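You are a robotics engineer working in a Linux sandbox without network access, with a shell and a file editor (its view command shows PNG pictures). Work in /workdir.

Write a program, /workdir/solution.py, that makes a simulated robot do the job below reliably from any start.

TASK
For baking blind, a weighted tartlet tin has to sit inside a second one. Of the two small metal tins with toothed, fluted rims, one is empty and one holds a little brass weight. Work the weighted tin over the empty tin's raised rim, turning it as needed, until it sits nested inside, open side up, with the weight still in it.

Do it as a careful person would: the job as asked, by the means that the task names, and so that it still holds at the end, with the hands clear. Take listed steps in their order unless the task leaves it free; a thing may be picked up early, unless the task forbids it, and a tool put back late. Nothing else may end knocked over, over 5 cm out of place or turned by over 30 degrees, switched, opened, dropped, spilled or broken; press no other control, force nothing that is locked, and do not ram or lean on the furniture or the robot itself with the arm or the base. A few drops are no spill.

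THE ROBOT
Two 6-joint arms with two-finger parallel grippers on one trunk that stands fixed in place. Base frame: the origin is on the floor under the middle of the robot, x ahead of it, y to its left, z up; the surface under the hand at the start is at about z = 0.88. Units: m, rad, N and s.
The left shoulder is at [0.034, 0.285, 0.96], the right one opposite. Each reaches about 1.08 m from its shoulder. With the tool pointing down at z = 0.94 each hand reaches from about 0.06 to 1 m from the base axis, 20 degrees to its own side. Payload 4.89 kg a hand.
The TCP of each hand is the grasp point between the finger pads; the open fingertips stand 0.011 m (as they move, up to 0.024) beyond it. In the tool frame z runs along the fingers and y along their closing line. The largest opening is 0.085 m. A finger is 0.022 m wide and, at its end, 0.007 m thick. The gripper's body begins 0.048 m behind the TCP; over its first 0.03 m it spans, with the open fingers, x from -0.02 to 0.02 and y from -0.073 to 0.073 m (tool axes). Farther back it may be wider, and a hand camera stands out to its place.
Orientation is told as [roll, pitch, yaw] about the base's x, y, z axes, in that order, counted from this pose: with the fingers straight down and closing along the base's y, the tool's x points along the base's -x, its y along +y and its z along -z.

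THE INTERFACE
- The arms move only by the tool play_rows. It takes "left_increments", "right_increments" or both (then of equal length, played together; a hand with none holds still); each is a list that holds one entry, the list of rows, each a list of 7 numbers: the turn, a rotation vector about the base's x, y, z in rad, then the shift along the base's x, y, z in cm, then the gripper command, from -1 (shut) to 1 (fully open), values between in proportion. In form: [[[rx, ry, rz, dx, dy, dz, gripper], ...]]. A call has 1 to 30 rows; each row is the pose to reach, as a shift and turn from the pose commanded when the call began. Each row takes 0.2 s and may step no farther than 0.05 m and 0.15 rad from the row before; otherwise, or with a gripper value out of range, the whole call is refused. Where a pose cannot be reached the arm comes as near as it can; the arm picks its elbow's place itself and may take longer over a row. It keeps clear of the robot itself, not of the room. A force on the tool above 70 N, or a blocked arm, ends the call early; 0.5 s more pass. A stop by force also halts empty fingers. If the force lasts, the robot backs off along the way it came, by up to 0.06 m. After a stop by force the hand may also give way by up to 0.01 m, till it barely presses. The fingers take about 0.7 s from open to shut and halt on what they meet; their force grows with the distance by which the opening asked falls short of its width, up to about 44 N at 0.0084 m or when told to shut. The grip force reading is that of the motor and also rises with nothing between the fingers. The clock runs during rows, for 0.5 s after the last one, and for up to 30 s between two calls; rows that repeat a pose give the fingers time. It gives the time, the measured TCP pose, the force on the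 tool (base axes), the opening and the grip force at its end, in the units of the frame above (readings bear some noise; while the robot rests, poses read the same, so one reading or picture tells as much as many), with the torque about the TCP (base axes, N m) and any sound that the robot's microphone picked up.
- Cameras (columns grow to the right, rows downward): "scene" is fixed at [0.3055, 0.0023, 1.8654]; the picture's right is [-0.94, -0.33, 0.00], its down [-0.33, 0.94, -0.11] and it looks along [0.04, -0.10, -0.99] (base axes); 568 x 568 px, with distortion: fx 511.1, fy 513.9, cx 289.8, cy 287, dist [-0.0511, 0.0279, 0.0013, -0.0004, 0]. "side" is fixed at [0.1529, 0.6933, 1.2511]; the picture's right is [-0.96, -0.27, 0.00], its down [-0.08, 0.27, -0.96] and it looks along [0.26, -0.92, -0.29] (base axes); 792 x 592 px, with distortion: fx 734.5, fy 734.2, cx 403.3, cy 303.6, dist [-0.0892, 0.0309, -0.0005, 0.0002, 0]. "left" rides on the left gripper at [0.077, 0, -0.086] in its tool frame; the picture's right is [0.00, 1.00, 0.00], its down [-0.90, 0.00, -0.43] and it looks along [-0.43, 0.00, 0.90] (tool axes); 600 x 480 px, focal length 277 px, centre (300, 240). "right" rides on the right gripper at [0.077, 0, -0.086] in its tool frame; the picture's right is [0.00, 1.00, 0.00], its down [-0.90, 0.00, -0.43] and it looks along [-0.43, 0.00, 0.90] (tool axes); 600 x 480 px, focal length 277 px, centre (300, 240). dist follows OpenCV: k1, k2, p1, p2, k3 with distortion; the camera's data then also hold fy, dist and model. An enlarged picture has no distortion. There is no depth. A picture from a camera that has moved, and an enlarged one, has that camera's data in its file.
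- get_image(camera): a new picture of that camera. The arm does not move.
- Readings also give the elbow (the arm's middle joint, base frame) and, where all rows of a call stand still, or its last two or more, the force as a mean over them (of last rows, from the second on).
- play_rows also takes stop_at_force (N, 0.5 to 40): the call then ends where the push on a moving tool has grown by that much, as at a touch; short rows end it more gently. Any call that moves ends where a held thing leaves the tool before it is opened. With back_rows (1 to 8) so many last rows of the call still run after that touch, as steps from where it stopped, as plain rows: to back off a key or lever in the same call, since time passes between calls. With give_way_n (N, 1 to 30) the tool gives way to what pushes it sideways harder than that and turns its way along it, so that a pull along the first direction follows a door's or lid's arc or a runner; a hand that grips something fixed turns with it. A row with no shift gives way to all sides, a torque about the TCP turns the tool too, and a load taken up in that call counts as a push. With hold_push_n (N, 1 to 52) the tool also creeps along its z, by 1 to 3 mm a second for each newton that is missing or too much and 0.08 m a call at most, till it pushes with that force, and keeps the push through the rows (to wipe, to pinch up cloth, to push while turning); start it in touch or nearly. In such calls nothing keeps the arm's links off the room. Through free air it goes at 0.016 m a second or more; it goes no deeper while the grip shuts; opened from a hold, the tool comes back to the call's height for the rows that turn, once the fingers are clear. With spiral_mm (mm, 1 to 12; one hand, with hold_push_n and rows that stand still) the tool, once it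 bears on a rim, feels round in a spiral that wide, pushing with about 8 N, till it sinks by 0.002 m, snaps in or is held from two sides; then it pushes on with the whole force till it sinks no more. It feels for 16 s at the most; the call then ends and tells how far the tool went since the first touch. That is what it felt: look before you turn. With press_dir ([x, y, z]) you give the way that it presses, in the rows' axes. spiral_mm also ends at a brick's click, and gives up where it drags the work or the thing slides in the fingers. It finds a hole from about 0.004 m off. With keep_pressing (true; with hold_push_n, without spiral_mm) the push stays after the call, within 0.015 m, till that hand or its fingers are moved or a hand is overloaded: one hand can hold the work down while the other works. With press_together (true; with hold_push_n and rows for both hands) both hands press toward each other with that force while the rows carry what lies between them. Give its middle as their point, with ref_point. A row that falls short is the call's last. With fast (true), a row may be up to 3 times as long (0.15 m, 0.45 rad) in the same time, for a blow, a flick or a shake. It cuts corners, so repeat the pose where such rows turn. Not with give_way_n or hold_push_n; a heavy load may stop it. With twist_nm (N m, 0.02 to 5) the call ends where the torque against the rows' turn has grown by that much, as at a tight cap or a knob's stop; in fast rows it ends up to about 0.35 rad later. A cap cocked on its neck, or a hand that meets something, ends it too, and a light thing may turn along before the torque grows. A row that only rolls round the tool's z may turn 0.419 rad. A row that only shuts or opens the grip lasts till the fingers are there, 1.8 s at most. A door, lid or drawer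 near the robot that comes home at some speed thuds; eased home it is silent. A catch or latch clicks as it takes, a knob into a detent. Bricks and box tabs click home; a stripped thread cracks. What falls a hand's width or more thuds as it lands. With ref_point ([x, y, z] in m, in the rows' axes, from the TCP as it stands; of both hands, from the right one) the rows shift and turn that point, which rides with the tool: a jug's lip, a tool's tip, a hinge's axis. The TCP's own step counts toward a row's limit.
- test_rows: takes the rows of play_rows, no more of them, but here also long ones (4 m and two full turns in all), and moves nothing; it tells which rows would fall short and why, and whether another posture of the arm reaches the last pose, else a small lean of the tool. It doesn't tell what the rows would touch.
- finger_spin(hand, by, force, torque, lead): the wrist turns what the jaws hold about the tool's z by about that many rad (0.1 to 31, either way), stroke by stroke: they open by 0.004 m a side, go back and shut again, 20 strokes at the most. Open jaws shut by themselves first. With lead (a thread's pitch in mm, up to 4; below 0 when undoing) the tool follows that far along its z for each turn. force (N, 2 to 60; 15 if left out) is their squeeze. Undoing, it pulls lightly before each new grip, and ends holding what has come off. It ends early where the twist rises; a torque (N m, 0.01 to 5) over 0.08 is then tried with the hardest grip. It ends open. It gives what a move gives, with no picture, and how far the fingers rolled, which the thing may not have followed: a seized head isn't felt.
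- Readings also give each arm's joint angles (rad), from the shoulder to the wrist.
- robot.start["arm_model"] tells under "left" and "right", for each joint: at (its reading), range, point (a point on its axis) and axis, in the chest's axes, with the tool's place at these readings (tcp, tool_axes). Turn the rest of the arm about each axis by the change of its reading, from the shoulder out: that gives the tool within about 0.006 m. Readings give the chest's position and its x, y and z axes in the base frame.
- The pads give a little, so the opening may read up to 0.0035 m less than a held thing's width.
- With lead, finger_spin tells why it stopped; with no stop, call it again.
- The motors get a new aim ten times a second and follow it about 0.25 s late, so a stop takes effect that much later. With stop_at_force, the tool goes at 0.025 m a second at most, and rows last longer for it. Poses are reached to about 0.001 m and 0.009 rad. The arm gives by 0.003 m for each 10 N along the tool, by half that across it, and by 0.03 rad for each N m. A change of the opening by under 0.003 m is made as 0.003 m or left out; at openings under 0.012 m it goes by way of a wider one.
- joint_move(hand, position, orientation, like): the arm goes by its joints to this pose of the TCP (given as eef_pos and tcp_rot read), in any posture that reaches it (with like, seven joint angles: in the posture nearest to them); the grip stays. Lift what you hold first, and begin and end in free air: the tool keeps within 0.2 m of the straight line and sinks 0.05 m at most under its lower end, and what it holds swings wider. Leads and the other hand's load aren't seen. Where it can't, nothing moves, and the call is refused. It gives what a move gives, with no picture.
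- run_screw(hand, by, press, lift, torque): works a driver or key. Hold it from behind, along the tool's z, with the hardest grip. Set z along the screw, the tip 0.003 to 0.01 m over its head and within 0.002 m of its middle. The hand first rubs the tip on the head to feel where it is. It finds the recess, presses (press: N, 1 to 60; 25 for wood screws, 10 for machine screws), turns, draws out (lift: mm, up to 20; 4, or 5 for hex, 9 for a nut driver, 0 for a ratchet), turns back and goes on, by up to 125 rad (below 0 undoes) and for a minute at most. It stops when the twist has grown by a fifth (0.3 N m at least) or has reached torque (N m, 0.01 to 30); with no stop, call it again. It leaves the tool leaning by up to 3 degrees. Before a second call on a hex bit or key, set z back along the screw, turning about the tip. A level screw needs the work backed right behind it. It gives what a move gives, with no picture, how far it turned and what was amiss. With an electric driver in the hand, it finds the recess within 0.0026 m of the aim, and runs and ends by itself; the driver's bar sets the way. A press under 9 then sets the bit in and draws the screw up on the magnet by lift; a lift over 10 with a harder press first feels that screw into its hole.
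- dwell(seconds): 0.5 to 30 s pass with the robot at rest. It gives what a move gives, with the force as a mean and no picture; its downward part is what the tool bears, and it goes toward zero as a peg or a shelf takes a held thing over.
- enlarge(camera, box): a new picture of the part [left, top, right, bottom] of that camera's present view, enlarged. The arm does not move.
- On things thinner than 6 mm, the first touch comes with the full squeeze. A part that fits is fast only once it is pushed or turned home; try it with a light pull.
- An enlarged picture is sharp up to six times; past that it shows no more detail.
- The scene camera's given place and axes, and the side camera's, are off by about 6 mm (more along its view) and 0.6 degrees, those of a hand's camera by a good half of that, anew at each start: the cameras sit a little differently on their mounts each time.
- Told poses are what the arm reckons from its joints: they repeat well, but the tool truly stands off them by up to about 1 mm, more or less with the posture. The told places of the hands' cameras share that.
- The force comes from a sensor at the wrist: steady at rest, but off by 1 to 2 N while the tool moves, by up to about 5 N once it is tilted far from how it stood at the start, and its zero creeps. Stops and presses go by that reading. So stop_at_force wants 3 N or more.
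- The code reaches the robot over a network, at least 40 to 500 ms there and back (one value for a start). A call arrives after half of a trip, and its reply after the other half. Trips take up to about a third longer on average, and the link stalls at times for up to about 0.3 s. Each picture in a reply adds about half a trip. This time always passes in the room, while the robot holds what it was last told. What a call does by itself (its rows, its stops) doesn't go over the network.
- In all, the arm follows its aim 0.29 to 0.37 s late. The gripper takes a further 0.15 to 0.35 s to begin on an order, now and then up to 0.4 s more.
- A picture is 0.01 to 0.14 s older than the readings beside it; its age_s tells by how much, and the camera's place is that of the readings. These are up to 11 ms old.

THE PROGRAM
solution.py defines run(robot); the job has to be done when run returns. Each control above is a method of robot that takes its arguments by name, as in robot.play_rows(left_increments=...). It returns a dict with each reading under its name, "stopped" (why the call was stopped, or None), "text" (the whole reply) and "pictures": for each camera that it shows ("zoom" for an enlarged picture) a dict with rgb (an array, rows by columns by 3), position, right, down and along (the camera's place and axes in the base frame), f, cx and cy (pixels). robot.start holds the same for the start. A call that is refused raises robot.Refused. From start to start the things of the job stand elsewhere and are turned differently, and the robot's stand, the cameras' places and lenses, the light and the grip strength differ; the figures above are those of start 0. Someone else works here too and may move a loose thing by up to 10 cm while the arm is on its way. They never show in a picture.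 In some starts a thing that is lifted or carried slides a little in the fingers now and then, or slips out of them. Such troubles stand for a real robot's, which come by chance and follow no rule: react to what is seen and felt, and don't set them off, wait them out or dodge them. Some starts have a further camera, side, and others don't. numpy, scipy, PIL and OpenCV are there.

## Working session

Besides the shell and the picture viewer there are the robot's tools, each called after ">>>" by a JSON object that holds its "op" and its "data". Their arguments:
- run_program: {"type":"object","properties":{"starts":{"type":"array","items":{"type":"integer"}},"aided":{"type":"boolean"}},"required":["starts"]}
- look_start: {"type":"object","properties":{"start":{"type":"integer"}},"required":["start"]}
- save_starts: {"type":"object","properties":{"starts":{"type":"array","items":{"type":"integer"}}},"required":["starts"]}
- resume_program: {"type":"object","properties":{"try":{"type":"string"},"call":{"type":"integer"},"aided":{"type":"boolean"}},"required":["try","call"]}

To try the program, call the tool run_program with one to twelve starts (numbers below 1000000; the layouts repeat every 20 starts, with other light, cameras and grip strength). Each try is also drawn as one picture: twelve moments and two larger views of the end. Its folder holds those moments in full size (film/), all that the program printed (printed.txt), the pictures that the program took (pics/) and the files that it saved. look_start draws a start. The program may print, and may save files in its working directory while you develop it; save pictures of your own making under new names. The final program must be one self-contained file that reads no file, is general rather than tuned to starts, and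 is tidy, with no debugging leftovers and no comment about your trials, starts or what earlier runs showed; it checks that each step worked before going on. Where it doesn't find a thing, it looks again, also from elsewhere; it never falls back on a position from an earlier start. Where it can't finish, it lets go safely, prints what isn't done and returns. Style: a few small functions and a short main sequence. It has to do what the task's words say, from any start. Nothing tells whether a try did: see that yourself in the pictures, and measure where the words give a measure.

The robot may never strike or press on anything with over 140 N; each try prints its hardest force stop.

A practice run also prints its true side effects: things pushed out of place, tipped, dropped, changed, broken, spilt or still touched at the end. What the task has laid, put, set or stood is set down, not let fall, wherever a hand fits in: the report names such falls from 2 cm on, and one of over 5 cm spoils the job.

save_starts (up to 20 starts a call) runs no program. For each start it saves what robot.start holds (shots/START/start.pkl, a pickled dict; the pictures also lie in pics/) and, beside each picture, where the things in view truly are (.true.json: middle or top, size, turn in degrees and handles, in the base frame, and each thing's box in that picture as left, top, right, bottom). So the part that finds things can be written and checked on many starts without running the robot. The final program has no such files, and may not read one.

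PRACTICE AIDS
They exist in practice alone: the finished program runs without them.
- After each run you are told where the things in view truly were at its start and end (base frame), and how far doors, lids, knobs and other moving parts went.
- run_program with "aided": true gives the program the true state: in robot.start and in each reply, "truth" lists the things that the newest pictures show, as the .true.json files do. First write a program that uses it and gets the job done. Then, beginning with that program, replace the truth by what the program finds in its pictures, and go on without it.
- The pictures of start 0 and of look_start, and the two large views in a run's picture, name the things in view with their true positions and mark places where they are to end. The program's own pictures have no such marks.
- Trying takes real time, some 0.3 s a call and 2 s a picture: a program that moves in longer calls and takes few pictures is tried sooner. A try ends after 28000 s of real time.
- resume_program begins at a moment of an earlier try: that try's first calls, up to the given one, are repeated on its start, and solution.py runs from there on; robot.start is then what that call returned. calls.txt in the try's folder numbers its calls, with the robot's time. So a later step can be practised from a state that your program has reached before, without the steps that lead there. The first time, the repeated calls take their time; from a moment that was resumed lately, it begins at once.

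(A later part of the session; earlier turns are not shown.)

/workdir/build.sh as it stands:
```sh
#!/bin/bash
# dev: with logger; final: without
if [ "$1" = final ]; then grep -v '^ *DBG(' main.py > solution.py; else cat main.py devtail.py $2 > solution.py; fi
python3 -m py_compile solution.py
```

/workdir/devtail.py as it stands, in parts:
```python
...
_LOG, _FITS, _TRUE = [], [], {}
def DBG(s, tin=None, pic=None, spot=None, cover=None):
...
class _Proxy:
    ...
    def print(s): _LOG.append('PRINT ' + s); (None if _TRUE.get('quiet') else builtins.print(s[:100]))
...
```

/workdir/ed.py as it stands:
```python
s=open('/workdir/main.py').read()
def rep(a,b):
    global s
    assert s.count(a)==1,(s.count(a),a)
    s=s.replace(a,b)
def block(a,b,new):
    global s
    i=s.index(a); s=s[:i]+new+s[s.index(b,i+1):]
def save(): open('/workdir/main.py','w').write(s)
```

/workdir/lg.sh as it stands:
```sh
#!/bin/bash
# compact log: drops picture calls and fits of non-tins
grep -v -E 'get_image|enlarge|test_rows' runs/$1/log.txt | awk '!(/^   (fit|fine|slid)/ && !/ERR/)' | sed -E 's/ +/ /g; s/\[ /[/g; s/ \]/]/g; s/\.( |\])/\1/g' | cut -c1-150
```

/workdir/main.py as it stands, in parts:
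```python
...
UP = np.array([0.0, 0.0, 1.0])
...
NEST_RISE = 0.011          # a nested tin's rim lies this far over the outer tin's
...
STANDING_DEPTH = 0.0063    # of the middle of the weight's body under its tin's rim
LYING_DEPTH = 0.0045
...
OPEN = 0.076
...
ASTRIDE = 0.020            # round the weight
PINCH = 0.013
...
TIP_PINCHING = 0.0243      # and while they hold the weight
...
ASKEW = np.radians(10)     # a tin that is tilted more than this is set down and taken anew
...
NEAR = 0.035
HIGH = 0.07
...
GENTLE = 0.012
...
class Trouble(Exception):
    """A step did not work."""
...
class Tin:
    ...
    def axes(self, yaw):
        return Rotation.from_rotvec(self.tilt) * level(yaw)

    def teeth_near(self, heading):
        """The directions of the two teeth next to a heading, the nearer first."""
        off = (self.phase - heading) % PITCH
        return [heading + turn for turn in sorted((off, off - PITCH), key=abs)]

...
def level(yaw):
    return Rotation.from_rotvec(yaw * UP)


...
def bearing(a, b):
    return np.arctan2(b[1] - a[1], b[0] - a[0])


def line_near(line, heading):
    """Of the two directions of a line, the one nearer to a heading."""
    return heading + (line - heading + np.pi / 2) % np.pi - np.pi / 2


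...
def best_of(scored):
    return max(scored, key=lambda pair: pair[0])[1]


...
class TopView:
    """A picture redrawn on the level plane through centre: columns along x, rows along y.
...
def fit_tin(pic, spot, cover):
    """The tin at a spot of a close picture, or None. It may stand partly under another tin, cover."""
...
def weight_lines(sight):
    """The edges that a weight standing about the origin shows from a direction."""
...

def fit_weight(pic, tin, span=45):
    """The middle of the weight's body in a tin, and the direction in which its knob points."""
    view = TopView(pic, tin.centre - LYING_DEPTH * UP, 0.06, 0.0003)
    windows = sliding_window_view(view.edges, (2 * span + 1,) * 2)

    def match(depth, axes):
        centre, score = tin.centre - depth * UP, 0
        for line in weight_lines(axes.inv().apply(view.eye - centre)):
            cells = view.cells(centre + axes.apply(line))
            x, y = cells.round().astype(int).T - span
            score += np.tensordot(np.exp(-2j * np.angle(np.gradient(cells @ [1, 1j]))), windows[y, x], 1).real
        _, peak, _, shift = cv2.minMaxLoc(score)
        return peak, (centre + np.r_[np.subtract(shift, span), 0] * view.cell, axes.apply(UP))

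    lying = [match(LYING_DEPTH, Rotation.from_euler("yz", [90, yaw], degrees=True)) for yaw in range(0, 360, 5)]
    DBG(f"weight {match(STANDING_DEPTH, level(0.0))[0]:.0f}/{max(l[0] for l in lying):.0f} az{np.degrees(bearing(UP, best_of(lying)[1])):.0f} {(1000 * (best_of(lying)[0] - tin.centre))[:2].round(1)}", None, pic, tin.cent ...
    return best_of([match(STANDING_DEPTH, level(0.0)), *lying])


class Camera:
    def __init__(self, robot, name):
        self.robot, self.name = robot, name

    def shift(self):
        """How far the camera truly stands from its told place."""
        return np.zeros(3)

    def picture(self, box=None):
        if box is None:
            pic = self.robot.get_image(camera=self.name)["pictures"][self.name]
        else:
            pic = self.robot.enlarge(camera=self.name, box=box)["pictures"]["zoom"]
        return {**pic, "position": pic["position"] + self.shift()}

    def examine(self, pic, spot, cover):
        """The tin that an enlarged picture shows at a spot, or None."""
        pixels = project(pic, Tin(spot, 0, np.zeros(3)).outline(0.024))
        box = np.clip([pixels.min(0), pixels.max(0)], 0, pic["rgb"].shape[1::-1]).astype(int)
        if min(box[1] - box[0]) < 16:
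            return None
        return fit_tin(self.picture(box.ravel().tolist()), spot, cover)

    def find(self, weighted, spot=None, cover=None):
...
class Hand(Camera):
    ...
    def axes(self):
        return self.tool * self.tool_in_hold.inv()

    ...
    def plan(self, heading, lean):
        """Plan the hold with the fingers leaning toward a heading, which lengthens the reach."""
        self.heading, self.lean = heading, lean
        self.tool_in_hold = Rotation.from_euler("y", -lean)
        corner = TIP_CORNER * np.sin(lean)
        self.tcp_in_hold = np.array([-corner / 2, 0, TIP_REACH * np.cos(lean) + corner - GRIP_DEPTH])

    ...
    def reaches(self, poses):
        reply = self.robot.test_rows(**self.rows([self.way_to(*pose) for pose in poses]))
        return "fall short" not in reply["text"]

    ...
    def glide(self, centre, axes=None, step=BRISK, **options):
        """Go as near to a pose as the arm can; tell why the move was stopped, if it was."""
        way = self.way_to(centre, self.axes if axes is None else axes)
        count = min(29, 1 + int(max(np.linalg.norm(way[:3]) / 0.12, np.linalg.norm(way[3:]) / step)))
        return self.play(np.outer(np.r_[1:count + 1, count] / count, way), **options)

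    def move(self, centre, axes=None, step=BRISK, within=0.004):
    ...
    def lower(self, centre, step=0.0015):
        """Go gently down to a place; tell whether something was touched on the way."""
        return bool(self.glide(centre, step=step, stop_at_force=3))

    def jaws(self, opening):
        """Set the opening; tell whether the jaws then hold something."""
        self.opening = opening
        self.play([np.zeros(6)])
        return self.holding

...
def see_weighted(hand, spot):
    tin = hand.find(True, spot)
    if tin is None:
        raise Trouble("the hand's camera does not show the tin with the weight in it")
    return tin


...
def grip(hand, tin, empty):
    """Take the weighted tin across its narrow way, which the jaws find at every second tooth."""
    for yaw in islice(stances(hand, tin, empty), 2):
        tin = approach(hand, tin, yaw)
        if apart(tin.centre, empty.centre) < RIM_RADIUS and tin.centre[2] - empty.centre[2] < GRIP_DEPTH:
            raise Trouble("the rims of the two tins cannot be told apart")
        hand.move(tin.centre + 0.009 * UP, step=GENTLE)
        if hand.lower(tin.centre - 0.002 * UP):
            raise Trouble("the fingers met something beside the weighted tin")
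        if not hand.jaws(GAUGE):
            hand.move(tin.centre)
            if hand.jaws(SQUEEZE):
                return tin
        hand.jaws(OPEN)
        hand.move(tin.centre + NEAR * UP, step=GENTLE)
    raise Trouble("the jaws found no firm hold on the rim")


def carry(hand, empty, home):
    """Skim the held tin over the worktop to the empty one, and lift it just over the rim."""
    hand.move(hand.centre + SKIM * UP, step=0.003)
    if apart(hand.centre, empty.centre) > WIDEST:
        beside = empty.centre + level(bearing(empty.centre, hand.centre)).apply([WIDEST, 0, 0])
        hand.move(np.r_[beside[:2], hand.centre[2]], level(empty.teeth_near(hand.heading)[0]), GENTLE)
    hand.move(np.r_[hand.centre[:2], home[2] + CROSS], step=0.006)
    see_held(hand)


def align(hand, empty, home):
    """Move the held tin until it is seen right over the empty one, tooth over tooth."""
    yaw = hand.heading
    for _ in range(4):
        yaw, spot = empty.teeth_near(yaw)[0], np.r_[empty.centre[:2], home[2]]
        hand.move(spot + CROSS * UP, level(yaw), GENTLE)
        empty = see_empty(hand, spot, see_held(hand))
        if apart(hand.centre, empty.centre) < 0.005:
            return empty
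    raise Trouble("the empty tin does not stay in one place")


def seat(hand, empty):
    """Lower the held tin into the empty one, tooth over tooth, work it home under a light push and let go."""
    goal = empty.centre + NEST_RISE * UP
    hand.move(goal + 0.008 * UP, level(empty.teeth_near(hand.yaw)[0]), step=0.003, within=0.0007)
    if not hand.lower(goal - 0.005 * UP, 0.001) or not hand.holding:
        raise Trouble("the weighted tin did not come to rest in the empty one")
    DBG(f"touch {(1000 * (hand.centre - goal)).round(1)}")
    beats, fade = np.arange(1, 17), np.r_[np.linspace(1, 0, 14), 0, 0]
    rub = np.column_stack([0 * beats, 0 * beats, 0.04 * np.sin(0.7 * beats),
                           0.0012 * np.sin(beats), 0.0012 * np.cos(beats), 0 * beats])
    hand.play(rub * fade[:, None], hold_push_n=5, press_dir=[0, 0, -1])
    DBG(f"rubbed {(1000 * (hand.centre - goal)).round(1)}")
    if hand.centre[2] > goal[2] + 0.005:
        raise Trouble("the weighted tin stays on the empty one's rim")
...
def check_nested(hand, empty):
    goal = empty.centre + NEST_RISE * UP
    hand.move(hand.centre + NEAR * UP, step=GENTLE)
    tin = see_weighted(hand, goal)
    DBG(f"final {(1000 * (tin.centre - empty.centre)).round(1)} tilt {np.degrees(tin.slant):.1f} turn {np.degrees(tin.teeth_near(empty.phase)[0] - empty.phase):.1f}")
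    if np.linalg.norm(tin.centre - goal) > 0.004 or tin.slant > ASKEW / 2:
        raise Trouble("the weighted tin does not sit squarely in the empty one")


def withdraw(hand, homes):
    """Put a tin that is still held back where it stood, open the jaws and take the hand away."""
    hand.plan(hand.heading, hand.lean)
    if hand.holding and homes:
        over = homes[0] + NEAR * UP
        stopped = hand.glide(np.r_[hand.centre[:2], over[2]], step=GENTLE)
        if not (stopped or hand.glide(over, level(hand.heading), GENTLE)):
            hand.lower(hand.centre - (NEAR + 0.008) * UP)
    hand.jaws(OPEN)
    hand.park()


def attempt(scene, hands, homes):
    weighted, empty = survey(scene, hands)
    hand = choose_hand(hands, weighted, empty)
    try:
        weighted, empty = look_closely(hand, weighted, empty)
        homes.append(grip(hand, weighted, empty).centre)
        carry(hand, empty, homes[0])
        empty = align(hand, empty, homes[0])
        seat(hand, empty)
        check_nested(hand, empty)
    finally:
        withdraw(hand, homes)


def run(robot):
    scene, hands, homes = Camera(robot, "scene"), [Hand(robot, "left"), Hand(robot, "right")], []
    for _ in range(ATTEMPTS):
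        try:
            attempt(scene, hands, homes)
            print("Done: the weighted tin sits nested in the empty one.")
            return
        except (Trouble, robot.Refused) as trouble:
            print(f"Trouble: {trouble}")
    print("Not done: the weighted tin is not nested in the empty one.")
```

```bash
cd /workdir && time python3 wt3.py
```

```text
20 6 up min/med 64.0 67.0 margin min/med 5.0 11.5
30 9 up min/med 63.0 68.0 margin min/med 9.0 12.0
40 43 up min/med 63.0 68.0 margin min/med 0.0 10.0
50 100 up min/med 61.0 72.0 margin min/med 1.0 15.0
60 68 up min/med 61.0 75.0 margin min/med 12.0 31.0
261 119 53 40/40 az-85 [-7.5 -8.4] | 261 127 43 38/37 az-85 [-6.3 -6.9] | 261 137 30 26/47 az-25 [-11.7  -9.6] | 261 140 30 30/46 az40 [ -6.3 -12.9] | 261 149 42 29/36 az55 [-6.  -8.7] | 3 192 64 40/61 az-165 [-0.6 10.8] | 3 200 60 30/58 az-160 [-1.2 10.5] | 3 209 60 44/59 az-160 [-0.9 11.1] | 3 218 53 34/54 az-160 [-0.9 10.5] | 3 221 52 35/50 az-60 [-11.1  -2.4] | 3 230 60 45/52 az-65 [-8.7 -1.8] | 3 255 64 39/47 az-65 [-10.2  -1.8] | 3 259 61 51/54 az-65 [-9.  -1.8] | 3 271 52 37/48 az-65 [-9.  -1.5] | 3 334 64 42/63 az20 [-2.4 12.3] | 3 342 60 49/56 az20 [-2.1 12.6] | 3 352 52 35/57 az15 [-0.6  8.4] | 3 355 52 36/54 az15 [-0.3  9.6] | 3 364 60 48/55 az15 [-0.6  9.3] | 3 389 64 50/64 az15 [-0.6  9.3] | 3 393 60 48/60 az15 [-0.3  9.9] | 3 402 52 32/54 az15 [-0.6  9.6] | 3 405 52 37/57 az15 [-0.9  9.6] | 3 425 61 51/60 az15 [-1.2  9.6] | 3 429 61 50/57 az15 [-1.5  9.9] | 3 438 52 34/53 az10 [-1.5 11.4] | 3 441 52 34/56 az10 [-1.8 11.4] | 3 446 51 40/54 az15 [-1.8 11.1] | 3 455 59 49/51 az-160 [-2.4 11.4] | 3 480 64 52/64 az15 [-2.4 11.4] | 3 484 60 50/52 az10 [-1.8 11.7] | 3 493 52 38/55 az15 [-2.7 11.4] | 3 496 52 36/54 az15 [-2.4 12. ] | 177 276 54 46/69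 az-150 [-5.4  6. ] | 177 288 48 39/60 az-150 [-5.1  5.7] | 177 297 38 29/60 az-150 [-5.1  5.7] | 177 300 38 34/58 az-85 [-7.2 -2.1] | 177 311 48 37/53 az-85 [-7.5 -2.1] | 177 327 51 39/57 az-85 [-7.2 -1.8] | 177 331 48 35/64 az-90 [-6.3 -2.7] | 177 340 48 39/64 az-85 [-7.5 -2.4] | 177 349 38 30/62 az-90 [-7.2 -3. ] | 177 352 37 40/57 az-25 [-1.2 -7.5] | 177 408 53 46/53 az5 [-2.4 13.5] | 177 416 48 26/63 az5 [-2.4 12.9] | 177 429 48 37/59 az5 [-2.1 12.9] | 177 438 38 36/63 az5 [-1.8 13.2] | 177 441 38 37/56 az25 [-5.4  6.9] | 177 452 47 38/67 az30 [-4.8  7.2] | 177 468 51 39/57 az25 [-5.4  6.9] | 177 472 48 38/64 az30 [-5.1  6.9] | 177 484 43 41/55 az35 [-7.8 11.1] | 
real	8m26.857s
user	13m3.297s
sys	0m5.036s
```

```bash
cd /workdir && cat > e6.py <<'EOF'
from ed import *
block('def fit_weight', 'class Camera', '''def fit_lying_weight(pic, tin, span=45):
    """The middle of a weight that lies on its side in a tin, and the direction of its knob; None if it stands."""
    view = TopView(pic, tin.centre - LYING_DEPTH * UP, 0.06, 0.0003)
    windows = sliding_window_view(view.edges, (2 * span + 1,) * 2)

    def match(depth, axes):
        centre, score = tin.centre - depth * UP, 0
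        for line in weight_lines(axes.inv().apply(view.eye - centre)):
            cells = view.cells(centre + axes.apply(line))
            x, y = cells.round().astype(int).T - span
            score += np.tensordot(np.exp(-2j * np.angle(np.gradient(cells @ [1, 1j]))), windows[y, x], 1).real
        _, peak, _, shift = cv2.minMaxLoc(score)
        return peak, (centre + np.r_[np.subtract(shift, span), 0] * view.cell, axes.apply(UP))

    standing = match(STANDING_DEPTH, level(0.0))[0]
    lying = [match(LYING_DEPTH, Rotation.from_euler("yz", [90, yaw], degrees=True)) for yaw in range(0, 360, 5)]
    DBG(f"weight {standing:.0f}/{max(l[0] for l in lying):.0f} az{np.degrees(bearing(UP, best_of(lying)[1])):.0f} {(1000 * (best_of(lying)[0] - tin.centre))[:2].round(1)}", None, pic, tin.centre)
    return None if standing > 56 else best_of([(standing - 3, None), *lying])


''')
rep('''    def examine(self, pic, spot, cover):
        """The tin that an enlarged picture shows at a spot, or None."""
''','''    def close_up(self, pic, spot):
        """An enlarged picture of a tin's place, or None if that is out of view."""
''')
rep('''        if min(box[1] - box[0]) < 16:
            return None
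        return fit_tin(self.picture(box.ravel().tolist()), spot, cover)
''','''        return self.picture(box.ravel().tolist()) if min(box[1] - box[0]) >= 16 else None

    def examine(self, pic, spot, cover):
        """The tin that an enlarged picture shows at a spot, or None."""
        close = self.close_up(pic, spot)
        return close and fit_tin(close, spot, cover)
''')
rep('''        raise Trouble("the weighted tin does not sit squarely in the empty one")
''','''        raise Trouble("the weighted tin does not sit squarely in the empty one")
    return tin


def stand_weight(hand, tin, centre, knob):
    """Pinch a weight that lies on its side, tip it up and set it down in the middle of its tin."""
    yaw = line_near(bearing(UP, knob), hand.heading)
    before, after = (Rotation.from_rotvec(tip * np.cross(knob, UP)) * level(yaw) for tip in (-0.55, 0.55))
    middle = tin.centre - LYING_DEPTH * UP
    along = (centre - middle) @ knob
    hand.tool_in_hold, hand.tcp_in_hold, hand.opening = level(0.0), TIP_PINCHING * UP, ASTRIDE
    if not hand.reaches([(middle + height * UP, axes) for axes in (before, after) for height in (NEAR, 0)]):
        DBG("weight out of reach")
        return
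    hand.move(centre + NEAR * UP, before)
    hand.move(centre - (along / 2 + 0.003) * knob + 0.012 * UP, step=GENTLE)
    hand.lower(middle + (along / 2 - 0.003) * knob)
    try:
        if hand.jaws(PINCH):
            hand.move(middle + 0.007 * UP, step=0.003)
            hand.move(hand.centre, after)
            hand.lower(middle - 0.002 * UP)
    finally:
        hand.jaws(ASTRIDE)
    hand.move(hand.centre + NEAR * UP, step=GENTLE)


def check_weight(hand, tin, empty):
    """Tell whether the weight stands in the nested tin, after standing it up if it has been tipped over."""
    for tries_left in reversed(range(4)):
        hand.plan(hand.heading, hand.lean)
        hand.glide(tin.centre + level(hand.heading).apply([0.04, 0, HIGH]), level(hand.heading))
        tin = check_nested(hand, empty)
        lying = fit_lying_weight(hand.close_up(hand.picture(), tin.centre), tin)
        if not (lying and tries_left):
            return not lying
        stand_weight(hand, tin, *lying)
''')
save()
EOF
python3 e6.py && grep -n "def check_nested" -A9 main.py
```

```text
647:def check_nested(hand, empty):
648-    goal = empty.centre + NEST_RISE * UP
649-    hand.move(hand.centre + NEAR * UP, step=GENTLE)
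650-    tin = see_weighted(hand, goal)
651-    DBG(f"final {(1000 * (tin.centre - empty.centre)).round(1)} tilt {np.degrees(tin.slant):.1f} turn {np.degrees(tin.teeth_near(empty.phase)[0] - empty.phase):.1f}")
652-    if np.linalg.norm(tin.centre - goal) > 0.004 or tin.slant > ASKEW / 2:
653-        raise Trouble("the weighted tin does not sit squarely in the empty one")
654-    return tin
655-
656-
```

```bash
cd /workdir && cat > e7.py <<'EOF'
from ed import *
block('''    hand.jaws(OPEN)


def check_nested''', 'def withdraw', '''    hand.jaws(OPEN)


def check_nested(hand, empty):
    """Lift the open hand off; give the weighted tin as it is then seen to sit in the empty one."""
    goal = empty.centre + NEST_RISE * UP
    hand.move(hand.centre + NEAR * UP, step=GENTLE)
    hand.opening = OPEN
    hand.plan(hand.heading, hand.lean)
    hand.move(goal + NEAR * UP, level(hand.heading))
    tin = see_weighted(hand, goal)
    DBG(f"final {(1000 * (tin.centre - empty.centre)).round(1)} tilt {np.degrees(tin.slant):.1f} turn {np.degrees(tin.teeth_near(empty.phase)[0] - empty.phase):.1f}")
    if np.linalg.norm(tin.centre - goal) > 0.004 or tin.slant > ASKEW / 2:
        raise Trouble("the weighted tin does not sit squarely in the empty one")
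    return tin


def stand_weight(hand, tin, centre, knob):
    """Pinch a lying weight, tip it up and set it down in the middle of its tin; tell whether it was in reach."""
    yaw = line_near(bearing(UP, knob), hand.heading)
    before, after = (Rotation.from_rotvec(tip * np.cross(knob, UP)) * level(yaw) for tip in (-0.55, 0.55))
    middle = tin.centre - LYING_DEPTH * UP
    along = (centre - middle) @ knob
    hand.tool_in_hold, hand.tcp_in_hold, hand.opening = level(0.0), TIP_PINCHING * UP, ASTRIDE
    if not hand.reaches([(middle + height * UP, axes) for axes in (before, after) for height in (NEAR, 0)]):
        return False
    hand.move(centre + NEAR * UP, before)
    hand.move(centre - (along / 2 + 0.003) * knob + 0.012 * UP, step=GENTLE)
    hand.lower(middle + (along / 2 - 0.003) * knob)
    try:
        if hand.jaws(PINCH):
            hand.move(middle + 0.007 * UP, step=0.003)
            hand.move(hand.centre, after)
            hand.lower(middle - 0.002 * UP)
    finally:
        hand.jaws(ASTRIDE)
    return True


def check_end(hand, empty):
    """Check the nest, and tell whether the weight stands in it; one that has tipped over is stood up again."""
    for tries_left in reversed(range(4)):
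        tin = check_nested(hand, empty)
        lying = fit_lying_weight(hand.close_up(hand.picture(), tin.centre), tin)
        if not (lying and tries_left and stand_weight(hand, tin, *lying)):
            return not lying


''')
rep('''        check_nested(hand, empty)
    finally:''','''        return check_end(hand, empty)
    finally:''')
rep('''            attempt(scene, hands, homes)
            print("Done: the weighted tin sits nested in the empty one.")
''','''            upright = attempt(scene, hands, homes)
            print("Done: the weighted tin sits nested in the empty one.")
            if not upright:
                print("Not done: the weight has tipped over in its tin and could not be stood up again.")
''')
save()
EOF
python3 e7.py
cat > tipw.py <<'EOF'
_TRUE['keep'] = True
import os
_RNG = np.random.default_rng(int.from_bytes(os.urandom(4), 'little'))
_check_end = check_end
def knock(hand, tin):
    az = _RNG.uniform(-np.pi, np.pi)
    knob = np.array([np.cos(az), np.sin(az), 0])
    yaw = line_near(az, hand.heading)
    before, after = (Rotation.from_rotvec(tip * np.cross(knob, UP)) * level(yaw) for tip in (0.6, -0.6))
    middle = tin.centre - LYING_DEPTH * UP
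    hand.tool_in_hold, hand.tcp_in_hold, hand.opening = level(0.0), TIP_PINCHING * UP, ASTRIDE + 0.002
    if not hand.reaches([(middle + height * UP, axes) for axes in (before, after) for height in (NEAR, 0)]):
        _LOG.append(f'PRINT KNOCK out of reach {np.degrees(az):.0f}')
        return
    T = hand.robot.get_image(camera=hand.name)['truth']; T = T['things'] if isinstance(T, dict) else T
    w = np.array([t for t in T if 'twenty' in t['name']][0]['centre'])
    hand.move(w + NEAR * UP, before)
    hand.move(w + 0.012 * UP, step=GENTLE)
    hand.lower(middle)
    if hand.jaws(PINCH):
        hand.move(middle + 0.009 * UP, step=0.003)
        hand.move(hand.centre + np.r_[_RNG.uniform(-0.008, 0.008, 2), -0.002], after)
    hand.jaws(0.03)
    _LOG.append(f'PRINT KNOCKED {np.degrees(az):.0f}')
def check_end(hand, empty):
    for _ in range(3):
        knock(hand, check_nested(hand, empty))
        _LOG.append(f'PRINT UPRIGHT {_check_end(hand, empty)}')
    return True
EOF
./build.sh dev tipw.py
```

```text
(no output)
```

>>> {"op": "run_program", "data": {"starts": [2,3], "aided": true}}

```text
start 2: the program ran to its end; ended at 589 s after 382 calls; force stops 0; side effects: weight tipped; picture: runs/021_start2/film.png
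truly, at the start (base frame, m): fluted tartlet tin middle [0.4, 0.1, 0.889], turned 120.0 degrees; fluted tartlet tin middle [0.418, -0.127, 0.889], turned -65.0 degrees; pudding basin middle [0.63, -0.19, 0.908], turned 90.0 degrees; apple middle [0.633, 0.094, 0.909], turned 91.0 degrees; lettuce leaf middle [0.638, 0.289, 0.912], turned 145.0 degrees; dial middle [0.62, -0.45, 0.928], turned to 0.0 degrees (shut 0.0, open 355.0); onion middle [0.636, -0.034, 0.91], turned 90.0 degrees; twenty gram weight middle [0.4, 0.1, 0.893], turned 90.0 degrees; lettuce leaf middle [0.658, 0.299, 0.905], turned 120.0 degrees; salad bowl middle [0.66, 0.3, 0.91], turned 90.0 degrees; kitchen timer middle [0.62, -0.45, 0.897], turned -90.0 degrees; lettuce leaf middle [0.66, 0.3, 0.893], turned 90.0 degrees; five hundred gram weight middle [0.8, -0.22, 0.906], turned -90.0 degrees; two hundred gram weight middle [0.8, -0.158, 0.899], turned -90.0 degrees; rice jug middle [0.758, -0.43, 0.925], turned -180.0 degrees; hundred gram weight middle [0.8, -0.096, 0.895], turned -90.0 degrees
truly, at the end (base frame, m): fluted tartlet tin middle [0.422, -0.136, 0.9], turned 169.0 degrees; fluted tartlet tin middle [0.42, -0.135, 0.889], turned -70.0 degrees; dial middle [0.62, -0.45, 0.928], turned to 0.0 degrees (shut 0.0, open 355.0); sponge middle [0.565, 0.47, 0.895]; kitchen timer middle [0.62, -0.45, 0.897], turned -90.0 degrees; churn crank middle [0.699, 0.571, 0.99], turned to -0.1 degrees (shut 0.0, open 360.0); lettuce leaf middle [0.638, 0.289, 0.912], turned 145.0 degrees; lettuce leaf middle [0.658, 0.299, 0.905], turned 120.0 degrees; salad bowl middle [0.66, 0.3, 0.91], turned 90.0 degrees; lettuce leaf middle [0.66, 0.3, 0.893], turned 90.0 degrees; butter churn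 middle [0.701, 0.58, 0.98], turned -90.0 degrees; pudding basin middle [0.63, -0.19, 0.908], turned 90.0 degrees; nutcracker lever middle [0.67, -0.75, 1.122], turned to -95.0 degrees (shut -95.0, open 3.0); twenty gram weight middle [0.413, -0.125, 0.899], turned -38.0 degrees; rice jug middle [0.758, -0.43, 0.925], turned -180.0 degrees; coffee mill crank middle [0.67, 0.79, 1.113], turned to -0.0 degrees (shut 0.0, open 360.0)
truly, parts that move: dial turns from 0 (shut) to 355 (open) degrees: 0 at the start, 0 to 0 on the way, 0 at the end; salad spinner crank turns from 0 (shut) to 360 (open) degrees: 0 at the start, 0 to 0 on the way, 0 at the end; churn crank turns from 0 (shut) to 360 (open) degrees: -0.1 at the start, -0.1 to -0.1 on the way, -0.1 at the end; coffee mill crank turns from 0 (shut) to 360 (open) degrees: -0 at the start, -0 to -0 on the way, -0 at the end; nutcracker lever turns from -95 (shut) to 3 (open) degrees: -95 at the start, -95 to -95 on the way, -95 at the end
Trouble: the weighted tin does not sit squarely in the empty one
Trouble: stopped in row 2 (right hand): the held thing left the tool; the commanded pose is now the 
Trouble: the weighted tin hangs askew in the jaws
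Trouble: the weighted tin does not sit squarely in the empty one
Trouble: the weighted tin hangs askew in the jaws
Trouble: the weighted tin does not sit squarely in the empty one
Trouble: the weighted tin hangs askew in the jaws
Trouble: the weighted tin does not sit squarely in the empty one
Not done: the weighted tin is not nested in the empty one.

start 3: the program ran to its end; ended at 769 s after 441 calls; force stops 0; side effects: weight tipped; tart tin was pushed out of place; picture: runs/021_start3/film.png
truly, at the start (base frame, m): fluted tartlet tin middle [0.4, 0.15, 0.889], turned 120.0 degrees; fluted tartlet tin middle [0.441, 0.043, 0.889], turned 114.0 degrees; pudding basin middle [0.63, -0.14, 0.908], turned 90.0 degrees; onion middle [0.636, 0.016, 0.91], turned 90.0 degrees; sponge middle [0.565, 0.52, 0.895]; lettuce leaf middle [0.638, 0.339, 0.912], turned 145.0 degrees; churn crank middle [0.699, 0.621, 0.99], turned to -0.1 degrees (shut 0.0, open 360.0); lettuce leaf middle [0.658, 0.349, 0.905], turned 120.0 degrees; salad bowl middle [0.66, 0.35, 0.91], turned 90.0 degrees; lettuce leaf middle [0.66, 0.35, 0.893], turned 90.0 degrees; apple middle [0.633, 0.144, 0.909], turned 91.0 degrees; butter churn middle [0.701, 0.63, 0.98], turned -90.0 degrees; two hundred gram weight middle [0.8, -0.108, 0.899], turned -90.0 degrees; hundred gram weight middle [0.8, -0.046, 0.895], turned -90.0 degrees; five hundred gram weight middle [0.8, -0.17, 0.906], turned -90.0 degrees; fifty gram weight middle [0.8, 0.016, 0.892], turned -90.0 degrees
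truly, at the end (base frame, m): fluted tartlet tin middle [0.427, 0.028, 0.903], turned -163.0 degrees; fluted tartlet tin middle [0.435, 0.033, 0.889], turned 161.0 degrees; dial middle [0.62, -0.4, 0.928], turned to 0.0 degrees (shut 0.0, open 355.0); sponge middle [0.565, 0.52, 0.895]; kitchen timer middle [0.62, -0.4, 0.897], turned -90.0 degrees; lettuce leaf middle [0.638, 0.339, 0.912], turned 145.0 degrees; lettuce leaf middle [0.658, 0.349, 0.905], turned 120.0 degrees; salad bowl middle [0.66, 0.35, 0.91], turned 90.0 degrees; lettuce leaf middle [0.66, 0.35, 0.893], turned 90.0 degrees; nutcracker lever middle [0.67, -0.7, 1.122], turned to -95.0 degrees (shut -95.0, open 3.0); churn crank middle [0.699, 0.621, 0.99], turned to -0.1 degrees (shut 0.0, open 360.0); rice jug middle [0.758, -0.38, 0.925], turned -180.0 degrees; butter churn middle [0.701, 0.63, 0.98], turned -90.0 degrees; apple middle [0.633, 0.144, 0.909], turned 91.0 degrees; pudding basin middle [0.63, -0.14, 0.908], turned 90.0 degrees
truly, parts that move: churn crank turns from 0 (shut) to 360 (open) degrees: -0.1 at the start, -0.1 to -0.1 on the way, -0.1 at the end; dial turns from 0 (shut) to 355 (open) degrees: 0 at the start, 0 to 0 on the way, 0 at the end; nutcracker lever turns from -95 (shut) to 3 (open) degrees: -95 at the start, -95 to -95 on the way, -95 at the end
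Trouble: the weighted tin does not sit squarely in the empty one
Trouble: the weighted tin does not sit squarely in the empty one
Trouble: stopped in row 2 (left hand): the held thing left the tool; the commanded pose is now the m
Trouble: the weighted tin hangs askew in the jaws
Trouble: the weighted tin does not sit squarely in the empty one
Trouble: the weighted tin does not sit squarely in the empty one
Trouble: the weighted tin does not sit squarely in the empty one
Trouble: the weighted tin does not sit squarely in the empty one
Not done: the weighted tin is not nested in the empty one.
```

```bash
cd /workdir && for r in 021_start2 021_start3; do echo == $r; ./lg.sh $r | grep -v -E '^ (fit|fine|slid)' | awk '/rubbed/{f=1} f{print} /PRINT Trouble/{if(f) exit}' | cut -c1-125| head -70; done
```

```text
== 021_start2
 rubbed [0.2 0.3 -0.2]
51 r t79.5 [0.4187, -0.1264, 0.9208] r[0 -0 -6] Fz-0.2 g0.0768/0.0 
52 r t81.0 [0.4186, -0.1267, 0.9539] r[0 -0 -6] Fz-0.4 g0.0768/0.0 
53 r t82.2 [0.4186, -0.1269, 0.9557] r[-0 0 -0] Fz-0.7 g0.0768/0.1 
 final [0.1 -0.1 10.7] tilt 0.8 turn -0.3
58 r t86.9 [0.4044, -0.1248, 0.9594] r[-0 -34 -8] Fz0.0 g0.022/0.0 
59 r t88.3 [0.4041, -0.1247, 0.9362] r[-0 -34 -8] Fz0.8 g0.0216/0.3 
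60 r t91.0 [0.4048, -0.1254, 0.9233] r[-0 -34 -8] Fz1.0 g0.022/0.0 stop 
61 r t92.5 [0.4047, -0.1254, 0.9233] r[-0 -34 -8] Fz1.5 g0.0156/18.8 
 TRUE (418,-127,900 y114 t1) (418,-127,889 y-65 t0) (418,-128,904 y84 t1)
62 r t94.3 [0.4049, -0.1246, 0.9324] r[-0 -34 -8] Fz0.0 g0.0156/18.3 
 TRUE (418,-127,900 y114 t1) (418,-127,889 y-65 t0) (418,-127,913 y84 t1)
63 r t97.4 [0.4379, -0.1353, 0.9304] r[0 34 -9] Fz-1.0 g0.0156/18.1 
 TRUE (418,-127,900 y115 t1) (418,-127,889 y-65 t0) (424,-134,910 y82 t69)
64 r t98.8 [0.4379, -0.1353, 0.9303] r[0 34 -9] Fz-1.2 g0.0304/0.0 
 TRUE (419,-128,900 y113 t7) (419,-129,889 y-66 t0) (430,-133,901 y86 t93)
PRINT KNOCKED -9
65 r t100.3 [0.4379, -0.1355, 0.9655] r[0 34 -9] Fz-1.6 g0.0304/0.0 
66 r t102.5 [0.4183, -0.1264, 0.956] r[-0 0 -0] Fz0.0 g0.0765/0.0 
 final [0.8 -1.9 10.8] tilt 6.9 turn -1.6
69 r t105.6 [0.4182, -0.1263, 0.956] r[-0 0 -0] Fz0.2 g0.0765/0.0 
70 r t107.1 [0.4182, -0.1266, 0.9912] r[-0 0 -0] Fz-0.3 g0.0765/0.0 
71 r t108.9 [0.4229, -0.1707, 1.0921] r[-0 0 -0] Fz-0.4 g0.0765/0.1 
72 r t111.4 [0.4503, -0.4201, 1.1732] r[0 -0 0] Fz0.0 g0.0765/0.0 
PRINT Trouble: the weighted tin does not sit squarely in the empty one
== 021_start3
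 rubbed [0.4 -0.2 -0.2]
52 l t91.7 [0.4419, 0.0432, 0.9183] r[-0 -0 -6] Fz-0.7 g0.0769/0.0 
 TRUE (442,43,900 y114 t0) (442,43,889 y114 t0) (442,43,904 y84 t0)
53 l t93.5 [0.4417, 0.0433, 0.9507] r[-0 -0 -6] Fz-0.1 g0.0769/0.1 
54 l t94.8 [0.4414, 0.0429, 0.9536] r[0 0 0] Fz-0.3 g0.0769/0.1 
 final [0.6 -0.2 11.2] tilt 0.1 turn 0.4
59 l t101.1 [0.4286, 0.0367, 0.9596] r[0 -34 24] Fz-0.7 g0.0221/0.0 
60 l t102.7 [0.4299, 0.0375, 0.9363] r[0 -34 24] Fz-0.5 g0.0221/0.1 
61 l t105.8 [0.4298, 0.037, 0.9228] r[0 -34 24] Fz-0.2 g0.0215/0.0 stop row 11 (left hand): the force on the tool changed
 TRUE (441,42,900 y114 t1) (441,42,889 y114 t0) (441,42,904 y85 t1)
62 l t107.8 [0.4298, 0.037, 0.9229] r[0 -34 24] Fz-0.3 g0.0155/17.9 
 TRUE (441,42,900 y114 t1) (441,42,889 y114 t0) (441,42,904 y84 t1)
63 l t109.6 [0.43, 0.037, 0.931] r[0 -34 24] Fz-0.9 g0.0155/17.6 
 TRUE (441,42,900 y114 t1) (441,42,889 y114 t0) (442,42,912 y84 t1)
64 l t112.7 [0.4575, 0.0446, 0.9289] r[0 34 24] Fz0.4 g0.0155/17.0 
 TRUE (441,42,900 y114 t1) (441,42,889 y114 t0) (446,39,910 y101 t67)
65 l t114.3 [0.4574, 0.0445, 0.929] r[0 34 24] Fz0.3 g0.0304/0.1 
 TRUE (444,40,900 y112 t6) (444,40,889 y112 t0) (455,34,901 y106 t92)
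PRINT KNOCKED 24
66 l t116.0 [0.4573, 0.0445, 0.9639] r[0 34 24] Fz0.2 g0.0304/0.0 
 TRUE (444,40,900 y112 t6) (444,40,889 y112 t0) (455,33,901 y106 t92)
67 l t118.6 [0.4415, 0.0423, 0.9545] r[0 0 0] Fz0.0 g0.0766/0.1 
 final [3 -3 11.1] tilt 6.5 turn -2.2
70 l t123.0 [0.4415, 0.0423, 0.9545] r[0 0 0] Fz0.0 g0.0766/0.2 
71 l t124.8 [0.4416, 0.0425, 0.9894] r[0 0 0] Fz-0.2 g0.0766/0.1 
72 l t126.7 [0.4428, 0.0991, 1.093] r[-0 0 0] Fz-0.6 g0.0766/0.1 
73 l t129.9 [0.4499, 0.4205, 1.173] r[0 0 -0] Fz-0.5 g0.0766/0.1 
PRINT Trouble: the weighted tin does not sit squarely in the empty one
```

```bash
cd /workdir && cat > e8.py <<'EOF'
from ed import *
block('def check_nested', 'def stand_weight', '''def lift_off(hand, spot):
    """Lift the empty hand off the weighted tin at a spot, and look at that."""
    hand.move(hand.centre + NEAR * UP, step=GENTLE)
    hand.opening = OPEN
    hand.plan(hand.heading, hand.lean)
    hand.move(spot + NEAR * UP, level(hand.heading))
    return see_weighted(hand, spot)


''')
block('def check_end', 'def withdraw', '''def check_end(hand, empty):
    """Check the nest, and tell whether the weight stands in it; one that has tipped over is stood up again."""
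    goal = empty.centre + NEST_RISE * UP
    for tries_left in reversed(range(4)):
        tin = lift_off(hand, goal)
        lying = fit_lying_weight(hand.close_up(hand.picture(), tin.centre), tin)
        if not (lying and tries_left and stand_weight(hand, tin, *lying)):
            break
    DBG(f"final {(1000 * (tin.centre - empty.centre)).round(1)} tilt {np.degrees(tin.slant):.1f} turn {np.degrees(tin.teeth_near(empty.phase)[0] - empty.phase):.1f}")
    if np.linalg.norm(tin.centre - goal) > 0.004 or tin.slant > (ASKEW if lying else ASKEW / 2):
        raise Trouble("the weighted tin does not sit squarely in the empty one")
    return not lying


''')
save()
EOF
python3 e8.py
sed -i 's/knock(hand, check_nested(hand, empty))/knock(hand, lift_off(hand, empty.centre + NEST_RISE * UP))/' tipw.py
echo 'ATTEMPTS = 1' >> tipw.py
./build.sh dev tipw.py
```

```text
(no output)
```

>>> {"op": "run_program", "data": {"starts": [2,3], "aided": true}}

```text
start 2: the program ran to its end; ended at 163 s after 110 calls; force stops 0; side effects: weight tipped; picture: runs/022_start2/film.png
truly, at the start (base frame, m): fluted tartlet tin middle [0.4, 0.1, 0.889], turned 120.0 degrees; fluted tartlet tin middle [0.418, -0.127, 0.889], turned -65.0 degrees; pudding basin middle [0.63, -0.19, 0.908], turned 90.0 degrees; apple middle [0.633, 0.094, 0.909], turned 91.0 degrees; lettuce leaf middle [0.638, 0.289, 0.912], turned 145.0 degrees; dial middle [0.62, -0.45, 0.928], turned to 0.0 degrees (shut 0.0, open 355.0); onion middle [0.636, -0.034, 0.91], turned 90.0 degrees; twenty gram weight middle [0.4, 0.1, 0.893], turned 90.0 degrees; lettuce leaf middle [0.658, 0.299, 0.905], turned 120.0 degrees; salad bowl middle [0.66, 0.3, 0.91], turned 90.0 degrees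; kitchen timer middle [0.62, -0.45, 0.897], turned -90.0 degrees; lettuce leaf middle [0.66, 0.3, 0.893], turned 90.0 degrees; five hundred gram weight middle [0.8, -0.22, 0.906], turned -90.0 degrees; two hundred gram weight middle [0.8, -0.158, 0.899], turned -90.0 degrees; rice jug middle [0.758, -0.43, 0.925], turned -180.0 degrees; hundred gram weight middle [0.8, -0.096, 0.895], turned -90.0 degrees
truly, at the end (base frame, m): fluted tartlet tin middle [0.407, -0.114, 0.9], turned 114.0 degrees; fluted tartlet tin middle [0.409, -0.116, 0.889], turned -65.0 degrees; dial middle [0.62, -0.45, 0.928], turned to 0.0 degrees (shut 0.0, open 355.0); sponge middle [0.565, 0.47, 0.895]; kitchen timer middle [0.62, -0.45, 0.897], turned -90.0 degrees; churn crank middle [0.699, 0.571, 0.99], turned to -0.1 degrees (shut 0.0, open 360.0); lettuce leaf middle [0.638, 0.289, 0.912], turned 145.0 degrees; lettuce leaf middle [0.658, 0.299, 0.905], turned 120.0 degrees; salad bowl middle [0.66, 0.3, 0.91], turned 90.0 degrees; lettuce leaf middle [0.66, 0.3, 0.893], turned 90.0 degrees; butter churn middle [0.701, 0.58, 0.98], turned -90.0 degrees; pudding basin middle [0.63, -0.19, 0.908], turned 90.0 degrees; nutcracker lever middle [0.67, -0.75, 1.122], turned to -95.0 degrees (shut -95.0, open 3.0); rice jug middle [0.758, -0.43, 0.925], turned -180.0 degrees; twenty gram weight middle [0.418, -0.123, 0.899], turned -35.0 degrees; coffee mill crank middle [0.67, 0.79, 1.113], turned to -0.0 degrees (shut 0.0, open 360.0)
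truly, parts that move: dial turns from 0 (shut) to 355 (open) degrees: 0 at the start, 0 to 0 on the way, 0 at the end; salad spinner crank turns from 0 (shut) to 360 (open) degrees: 0 at the start, 0 to 0 on the way, 0 at the end; churn crank turns from 0 (shut) to 360 (open) degrees: -0.1 at the start, -0.1 to -0.1 on the way, -0.1 at the end; coffee mill crank turns from 0 (shut) to 360 (open) degrees: -0 at the start, -0 to -0 on the way, -0 at the end; nutcracker lever turns from -95 (shut) to 3 (open) degrees: -95 at the start, -95 to -95 on the way, -95 at the end
Trouble: the weighted tin does not sit squarely in the empty one
Not done: the weighted tin is not nested in the empty one.

start 3: the program ran to its end; ended at 161 s after 92 calls; force stops 0; side effects: none; picture: runs/022_start3/film.png
truly, at the start (base frame, m): fluted tartlet tin middle [0.4, 0.15, 0.889], turned 120.0 degrees; fluted tartlet tin middle [0.441, 0.043, 0.889], turned 114.0 degrees; pudding basin middle [0.63, -0.14, 0.908], turned 90.0 degrees; onion middle [0.636, 0.016, 0.91], turned 90.0 degrees; sponge middle [0.565, 0.52, 0.895]; lettuce leaf middle [0.638, 0.339, 0.912], turned 145.0 degrees; churn crank middle [0.699, 0.621, 0.99], turned to -0.1 degrees (shut 0.0, open 360.0); lettuce leaf middle [0.658, 0.349, 0.905], turned 120.0 degrees; salad bowl middle [0.66, 0.35, 0.91], turned 90.0 degrees; lettuce leaf middle [0.66, 0.35, 0.893], turned 90.0 degrees; apple middle [0.633, 0.144, 0.909], turned 91.0 degrees; butter churn middle [0.701, 0.63, 0.98], turned -90.0 degrees; two hundred gram weight middle [0.8, -0.108, 0.899], turned -90.0 degrees; hundred gram weight middle [0.8, -0.046, 0.895], turned -90.0 degrees; five hundred gram weight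 middle [0.8, -0.17, 0.906], turned -90.0 degrees; fifty gram weight middle [0.8, 0.016, 0.892], turned -90.0 degrees
truly, at the end (base frame, m): fluted tartlet tin middle [0.439, 0.045, 0.9], turned 116.0 degrees; fluted tartlet tin middle [0.44, 0.043, 0.889], turned 116.0 degrees; dial middle [0.62, -0.4, 0.928], turned to 0.0 degrees (shut 0.0, open 355.0); sponge middle [0.565, 0.52, 0.895]; kitchen timer middle [0.62, -0.4, 0.897], turned -90.0 degrees; lettuce leaf middle [0.638, 0.339, 0.912], turned 145.0 degrees; lettuce leaf middle [0.658, 0.349, 0.905], turned 120.0 degrees; salad bowl middle [0.66, 0.35, 0.91], turned 90.0 degrees; lettuce leaf middle [0.66, 0.35, 0.893], turned 90.0 degrees; nutcracker lever middle [0.67, -0.7, 1.122], turned to -95.0 degrees (shut -95.0, open 3.0); churn crank middle [0.699, 0.621, 0.99], turned to -0.1 degrees (shut 0.0, open 360.0); rice jug middle [0.758, -0.38, 0.925], turned -180.0 degrees; butter churn middle [0.701, 0.63, 0.98], turned -90.0 degrees; apple middle [0.633, 0.144, 0.909], turned 91.0 degrees; pudding basin middle [0.63, -0.14, 0.908], turned 90.0 degrees
truly, parts that move: churn crank turns from 0 (shut) to 360 (open) degrees: -0.1 at the start, -0.1 to -0.1 on the way, -0.1 at the end; dial turns from 0 (shut) to 355 (open) degrees: 0 at the start, 0 to 0 on the way, 0 at the end; nutcracker lever turns from -95 (shut) to 3 (open) degrees: -95 at the start, -95 to -95 on the way, -95 at the end
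Trouble: the weighted tin does not sit squarely in the empty one
Not done: the weighted tin is not nested in the empty one.
```

```bash
cd /workdir && cat > wl.sh <<'EOF'
#!/bin/bash
for r in "$@"; do echo == $r; ./lg.sh $r | grep -v -E '^ (fit|fine|slid)' | awk '/KNOCKED/{f=1} f{print} /PRINT (Trouble|UPR)/{f=0}' | sed -E 's/^([0-9]+) . t[0-9.]+ /\1 /' | cut -c1-105; done
EOF
chmod +x wl.sh; ./wl.sh 022_start2 022_start3 | head -110
```

```text
== 022_start2
PRINT KNOCKED -116
65 [0.4197, -0.1373, 0.9656] r[0 -34 64] Fz-0.3 g0.0304/0.1 
 TRUE (420,-129,900 y115 t3) (420,-129,889 y-65 t0) (431,-137,902 y-30 t90)
66 [0.4177, -0.127, 0.9559] r[-0 0 0] Fz0.0 g0.0765/0.0 
 weight 35/51 az-115 [11.7 -5.1]
72 [0.4273, -0.1455, 0.9589] r[1 -32 65] Fz0.0 g0.02/0.0 
73 [0.4286, -0.1434, 0.9359] r[1 -32 65] Fz0.5 g0.02/0.0 
74 [0.4174, -0.1383, 0.9262] r[1 -32 65] Fz1.3 g0.0196/0.0 stop row 13 (right hand): the force on the too
 TRUE (414,-124,900 y113 t16) (416,-125,889 y-66 t0) (424,-132,899 y-39 t88)
75 [0.4175, -0.1383, 0.9263] r[1 -32 65] Fz0.0 g0.0128/0.1 
 TRUE (411,-122,900 y112 t16) (414,-124,889 y-67 t0) (421,-130,899 y-40 t88)
76 [0.4175, -0.1383, 0.9263] r[1 -32 65] Fz0.0 g0.0196/0.1 
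 TRUE (414,-124,900 y113 t15) (416,-125,889 y-67 t0) (424,-132,899 y-40 t88)
77 [0.4178, -0.1383, 0.9617] r[1 -32 65] Fz-0.4 g0.02/0.1 
78 [0.4179, -0.1271, 0.9556] r[-0 -0 0] Fz-0.1 g0.0765/0.0 
 weight 42/57 az-130 [9.3 -4.5]
84 [0.4175, -0.1392, 0.9594] r[-0 -31 50] Fz-0.3 g0.02/0.0 
85 [0.4171, -0.1377, 0.9357] r[-0 -31 50] Fz0.3 g0.02/0.1 
86 [0.4137, -0.1342, 0.9283] r[-0 -31 50] Fz0.5 g0.02/0.1 stop row 9 (right hand): the force on the tool 
 TRUE (413,-122,900 y113 t15) (415,-124,889 y-66 t0) (424,-130,899 y-40 t89)
87 [0.4137, -0.1343, 0.9285] r[-0 -31 50] Fz0.8 g0.0132/0.4 
 TRUE (412,-120,900 y112 t15) (414,-122,889 y-67 t0) (422,-128,899 y-40 t89)
88 [0.4143, -0.1342, 0.9283] r[-0 -32 50] Fz0.5 g0.02/0.0 
 TRUE (412,-120,900 y112 t15) (414,-122,889 y-67 t0) (422,-129,899 y-40 t89)
89 [0.4137, -0.1341, 0.9634] r[-0 -32 50] Fz-0.3 g0.02/0.1 
90 [0.4183, -0.1275, 0.9561] r[0 0 0] Fz0.1 g0.0765/0.1 
 weight 38/57 az-130 [9.3 -4.5]
96 [0.4156, -0.1355, 0.9591] r[0 -32 50] Fz0.1 g0.0196/0.1 
97 [0.4156, -0.1342, 0.9356] r[0 -32 50] Fz1.0 g0.0196/0.1 
98 [0.4086, -0.1282, 0.9252] r[-0 -32 50] Fz0.5 g0.0196/0.3 stop row 12 (right hand): the force on the to
 TRUE (407,-114,900 y113 t15) (409,-116,889 y-67 t0) (418,-123,899 y-37 t90)
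99 [0.4086, -0.1282, 0.9254] r[-0 -32 50] Fz0.7 g0.0128/0.1 
 TRUE (404,-112,900 y113 t15) (407,-113,889 y-67 t0) (416,-120,899 y-37 t90)
100 [0.4086, -0.1282, 0.9254] r[-0 -32 50] Fz0.6 g0.0196/0.0 
 TRUE (407,-114,900 y114 t15) (409,-116,889 y-65 t0) (418,-123,899 y-35 t90)
101 [0.409, -0.1284, 0.9605] r[-0 -32 50] Fz0.6 g0.0196/0.0 
102 [0.4183, -0.1267, 0.9556] r[0 0 -0] Fz0.2 g0.076/0.0 
 weight 30/54 az-125 [9.9 -4.5]
 final [-9.3 11.7 10.2] tilt 14.6 turn -0.2
107 [0.4182, -0.1267, 0.9557] r[-0 0 -0] Fz0.3 g0.076/0.0 
108 [0.4182, -0.1266, 0.9908] r[-0 0 -0] Fz-0.3 g0.076/0.1 
109 [0.423, -0.1708, 1.0924] r[0 0 -0] Fz-0.1 g0.076/0.1 
110 [0.4503, -0.4202, 1.1739] r[0 -0 -0] Fz0.5 g0.076/0.1 
PRINT Trouble: the weighted tin does not sit squarely in the empty one
== 022_start3
PRINT KNOCKED 2
68 [0.4582, 0.036, 0.9637] r[-0 34 2] Fz0.6 g0.0304/0.0 
69 [0.4414, 0.0426, 0.9551] r[-0 0 0] Fz0.3 g0.0766/0.1 
 weight 43/52 az20 [3.3 -11.4]
75 [0.4568, 0.0346, 0.9567] r[0 32 20] Fz0.3 g0.0201/0.1 
76 [0.4538, 0.0328, 0.934] r[0 32 20] Fz0.0 g0.0201/0.0 
77 [0.4511, 0.043, 0.9228] r[0 32 20] Fz0.7 g0.0201/0.1 stop row 13 (left hand): the force on the tool ch
 TRUE (440,46,900 y116 t14) (440,44,889 y116 t0) (446,39,900 y119 t89)
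78 [0.4511, 0.0429, 0.9229] r[0 32 20] Fz0.9 g0.0155/18.8 
 TRUE (439,48,900 y116 t14) (440,45,889 y116 t0) (445,40,900 y118 t89)
79 [0.4531, 0.0449, 0.9291] r[0 32 20] Fz0.5 g0.0155/19.3 
 TRUE (439,48,900 y116 t14) (440,46,889 y116 t0) (447,42,907 y118 t89)
80 [0.429, 0.0363, 0.9296] r[-0 -31 20] Fz-0.8 g0.0155/19.1 
 TRUE (439,48,900 y116 t14) (440,46,889 y116 t0) (445,42,913 y149 t27)
81 [0.4303, 0.0361, 0.9221] r[-0 -31 20] Fz-0.3 g0.0155/18.2 stop row 8 (left hand): the force on the too
 TRUE (439,46,900 y115 t15) (440,44,889 y115 t0) (446,42,906 y149 t27)
82 [0.4303, 0.036, 0.923] r[-0 -31 20] Fz2.1 g0.0205/0.1 
 TRUE (439,45,900 y116 t14) (440,43,889 y116 t0) (443,38,903 y163 t4)
83 [0.4301, 0.0361, 0.9576] r[-0 -31 20] Fz-0.9 g0.0205/0.0 
 TRUE (439,45,900 y116 t14) (440,43,889 y116 t0) (443,38,902 y164 t14)
84 [0.441, 0.042, 0.9548] r[-0 0 0] Fz-0.3 g0.0759/0.0 
 weight 50/44 az-20 [0.9 -4.2]
 final [-0.9 0.2 10.4] tilt 14.3 turn 1.4
89 [0.441, 0.0419, 0.9548] r[-0 0 0] Fz-0.4 g0.0759/0.1 
90 [0.441, 0.042, 0.9888] r[-0 0 0] Fz-0.5 g0.0759/0.1 
91 [0.4419, 0.0991, 1.0927] r[-0 0 0] Fz0.1 g0.0759/0.0 
92 [0.4499, 0.42, 1.1733] r[-0 -0 0] Fz-0.3 g0.0759/0.0 
PRINT Trouble: the weighted tin does not sit squarely in the empty one
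```

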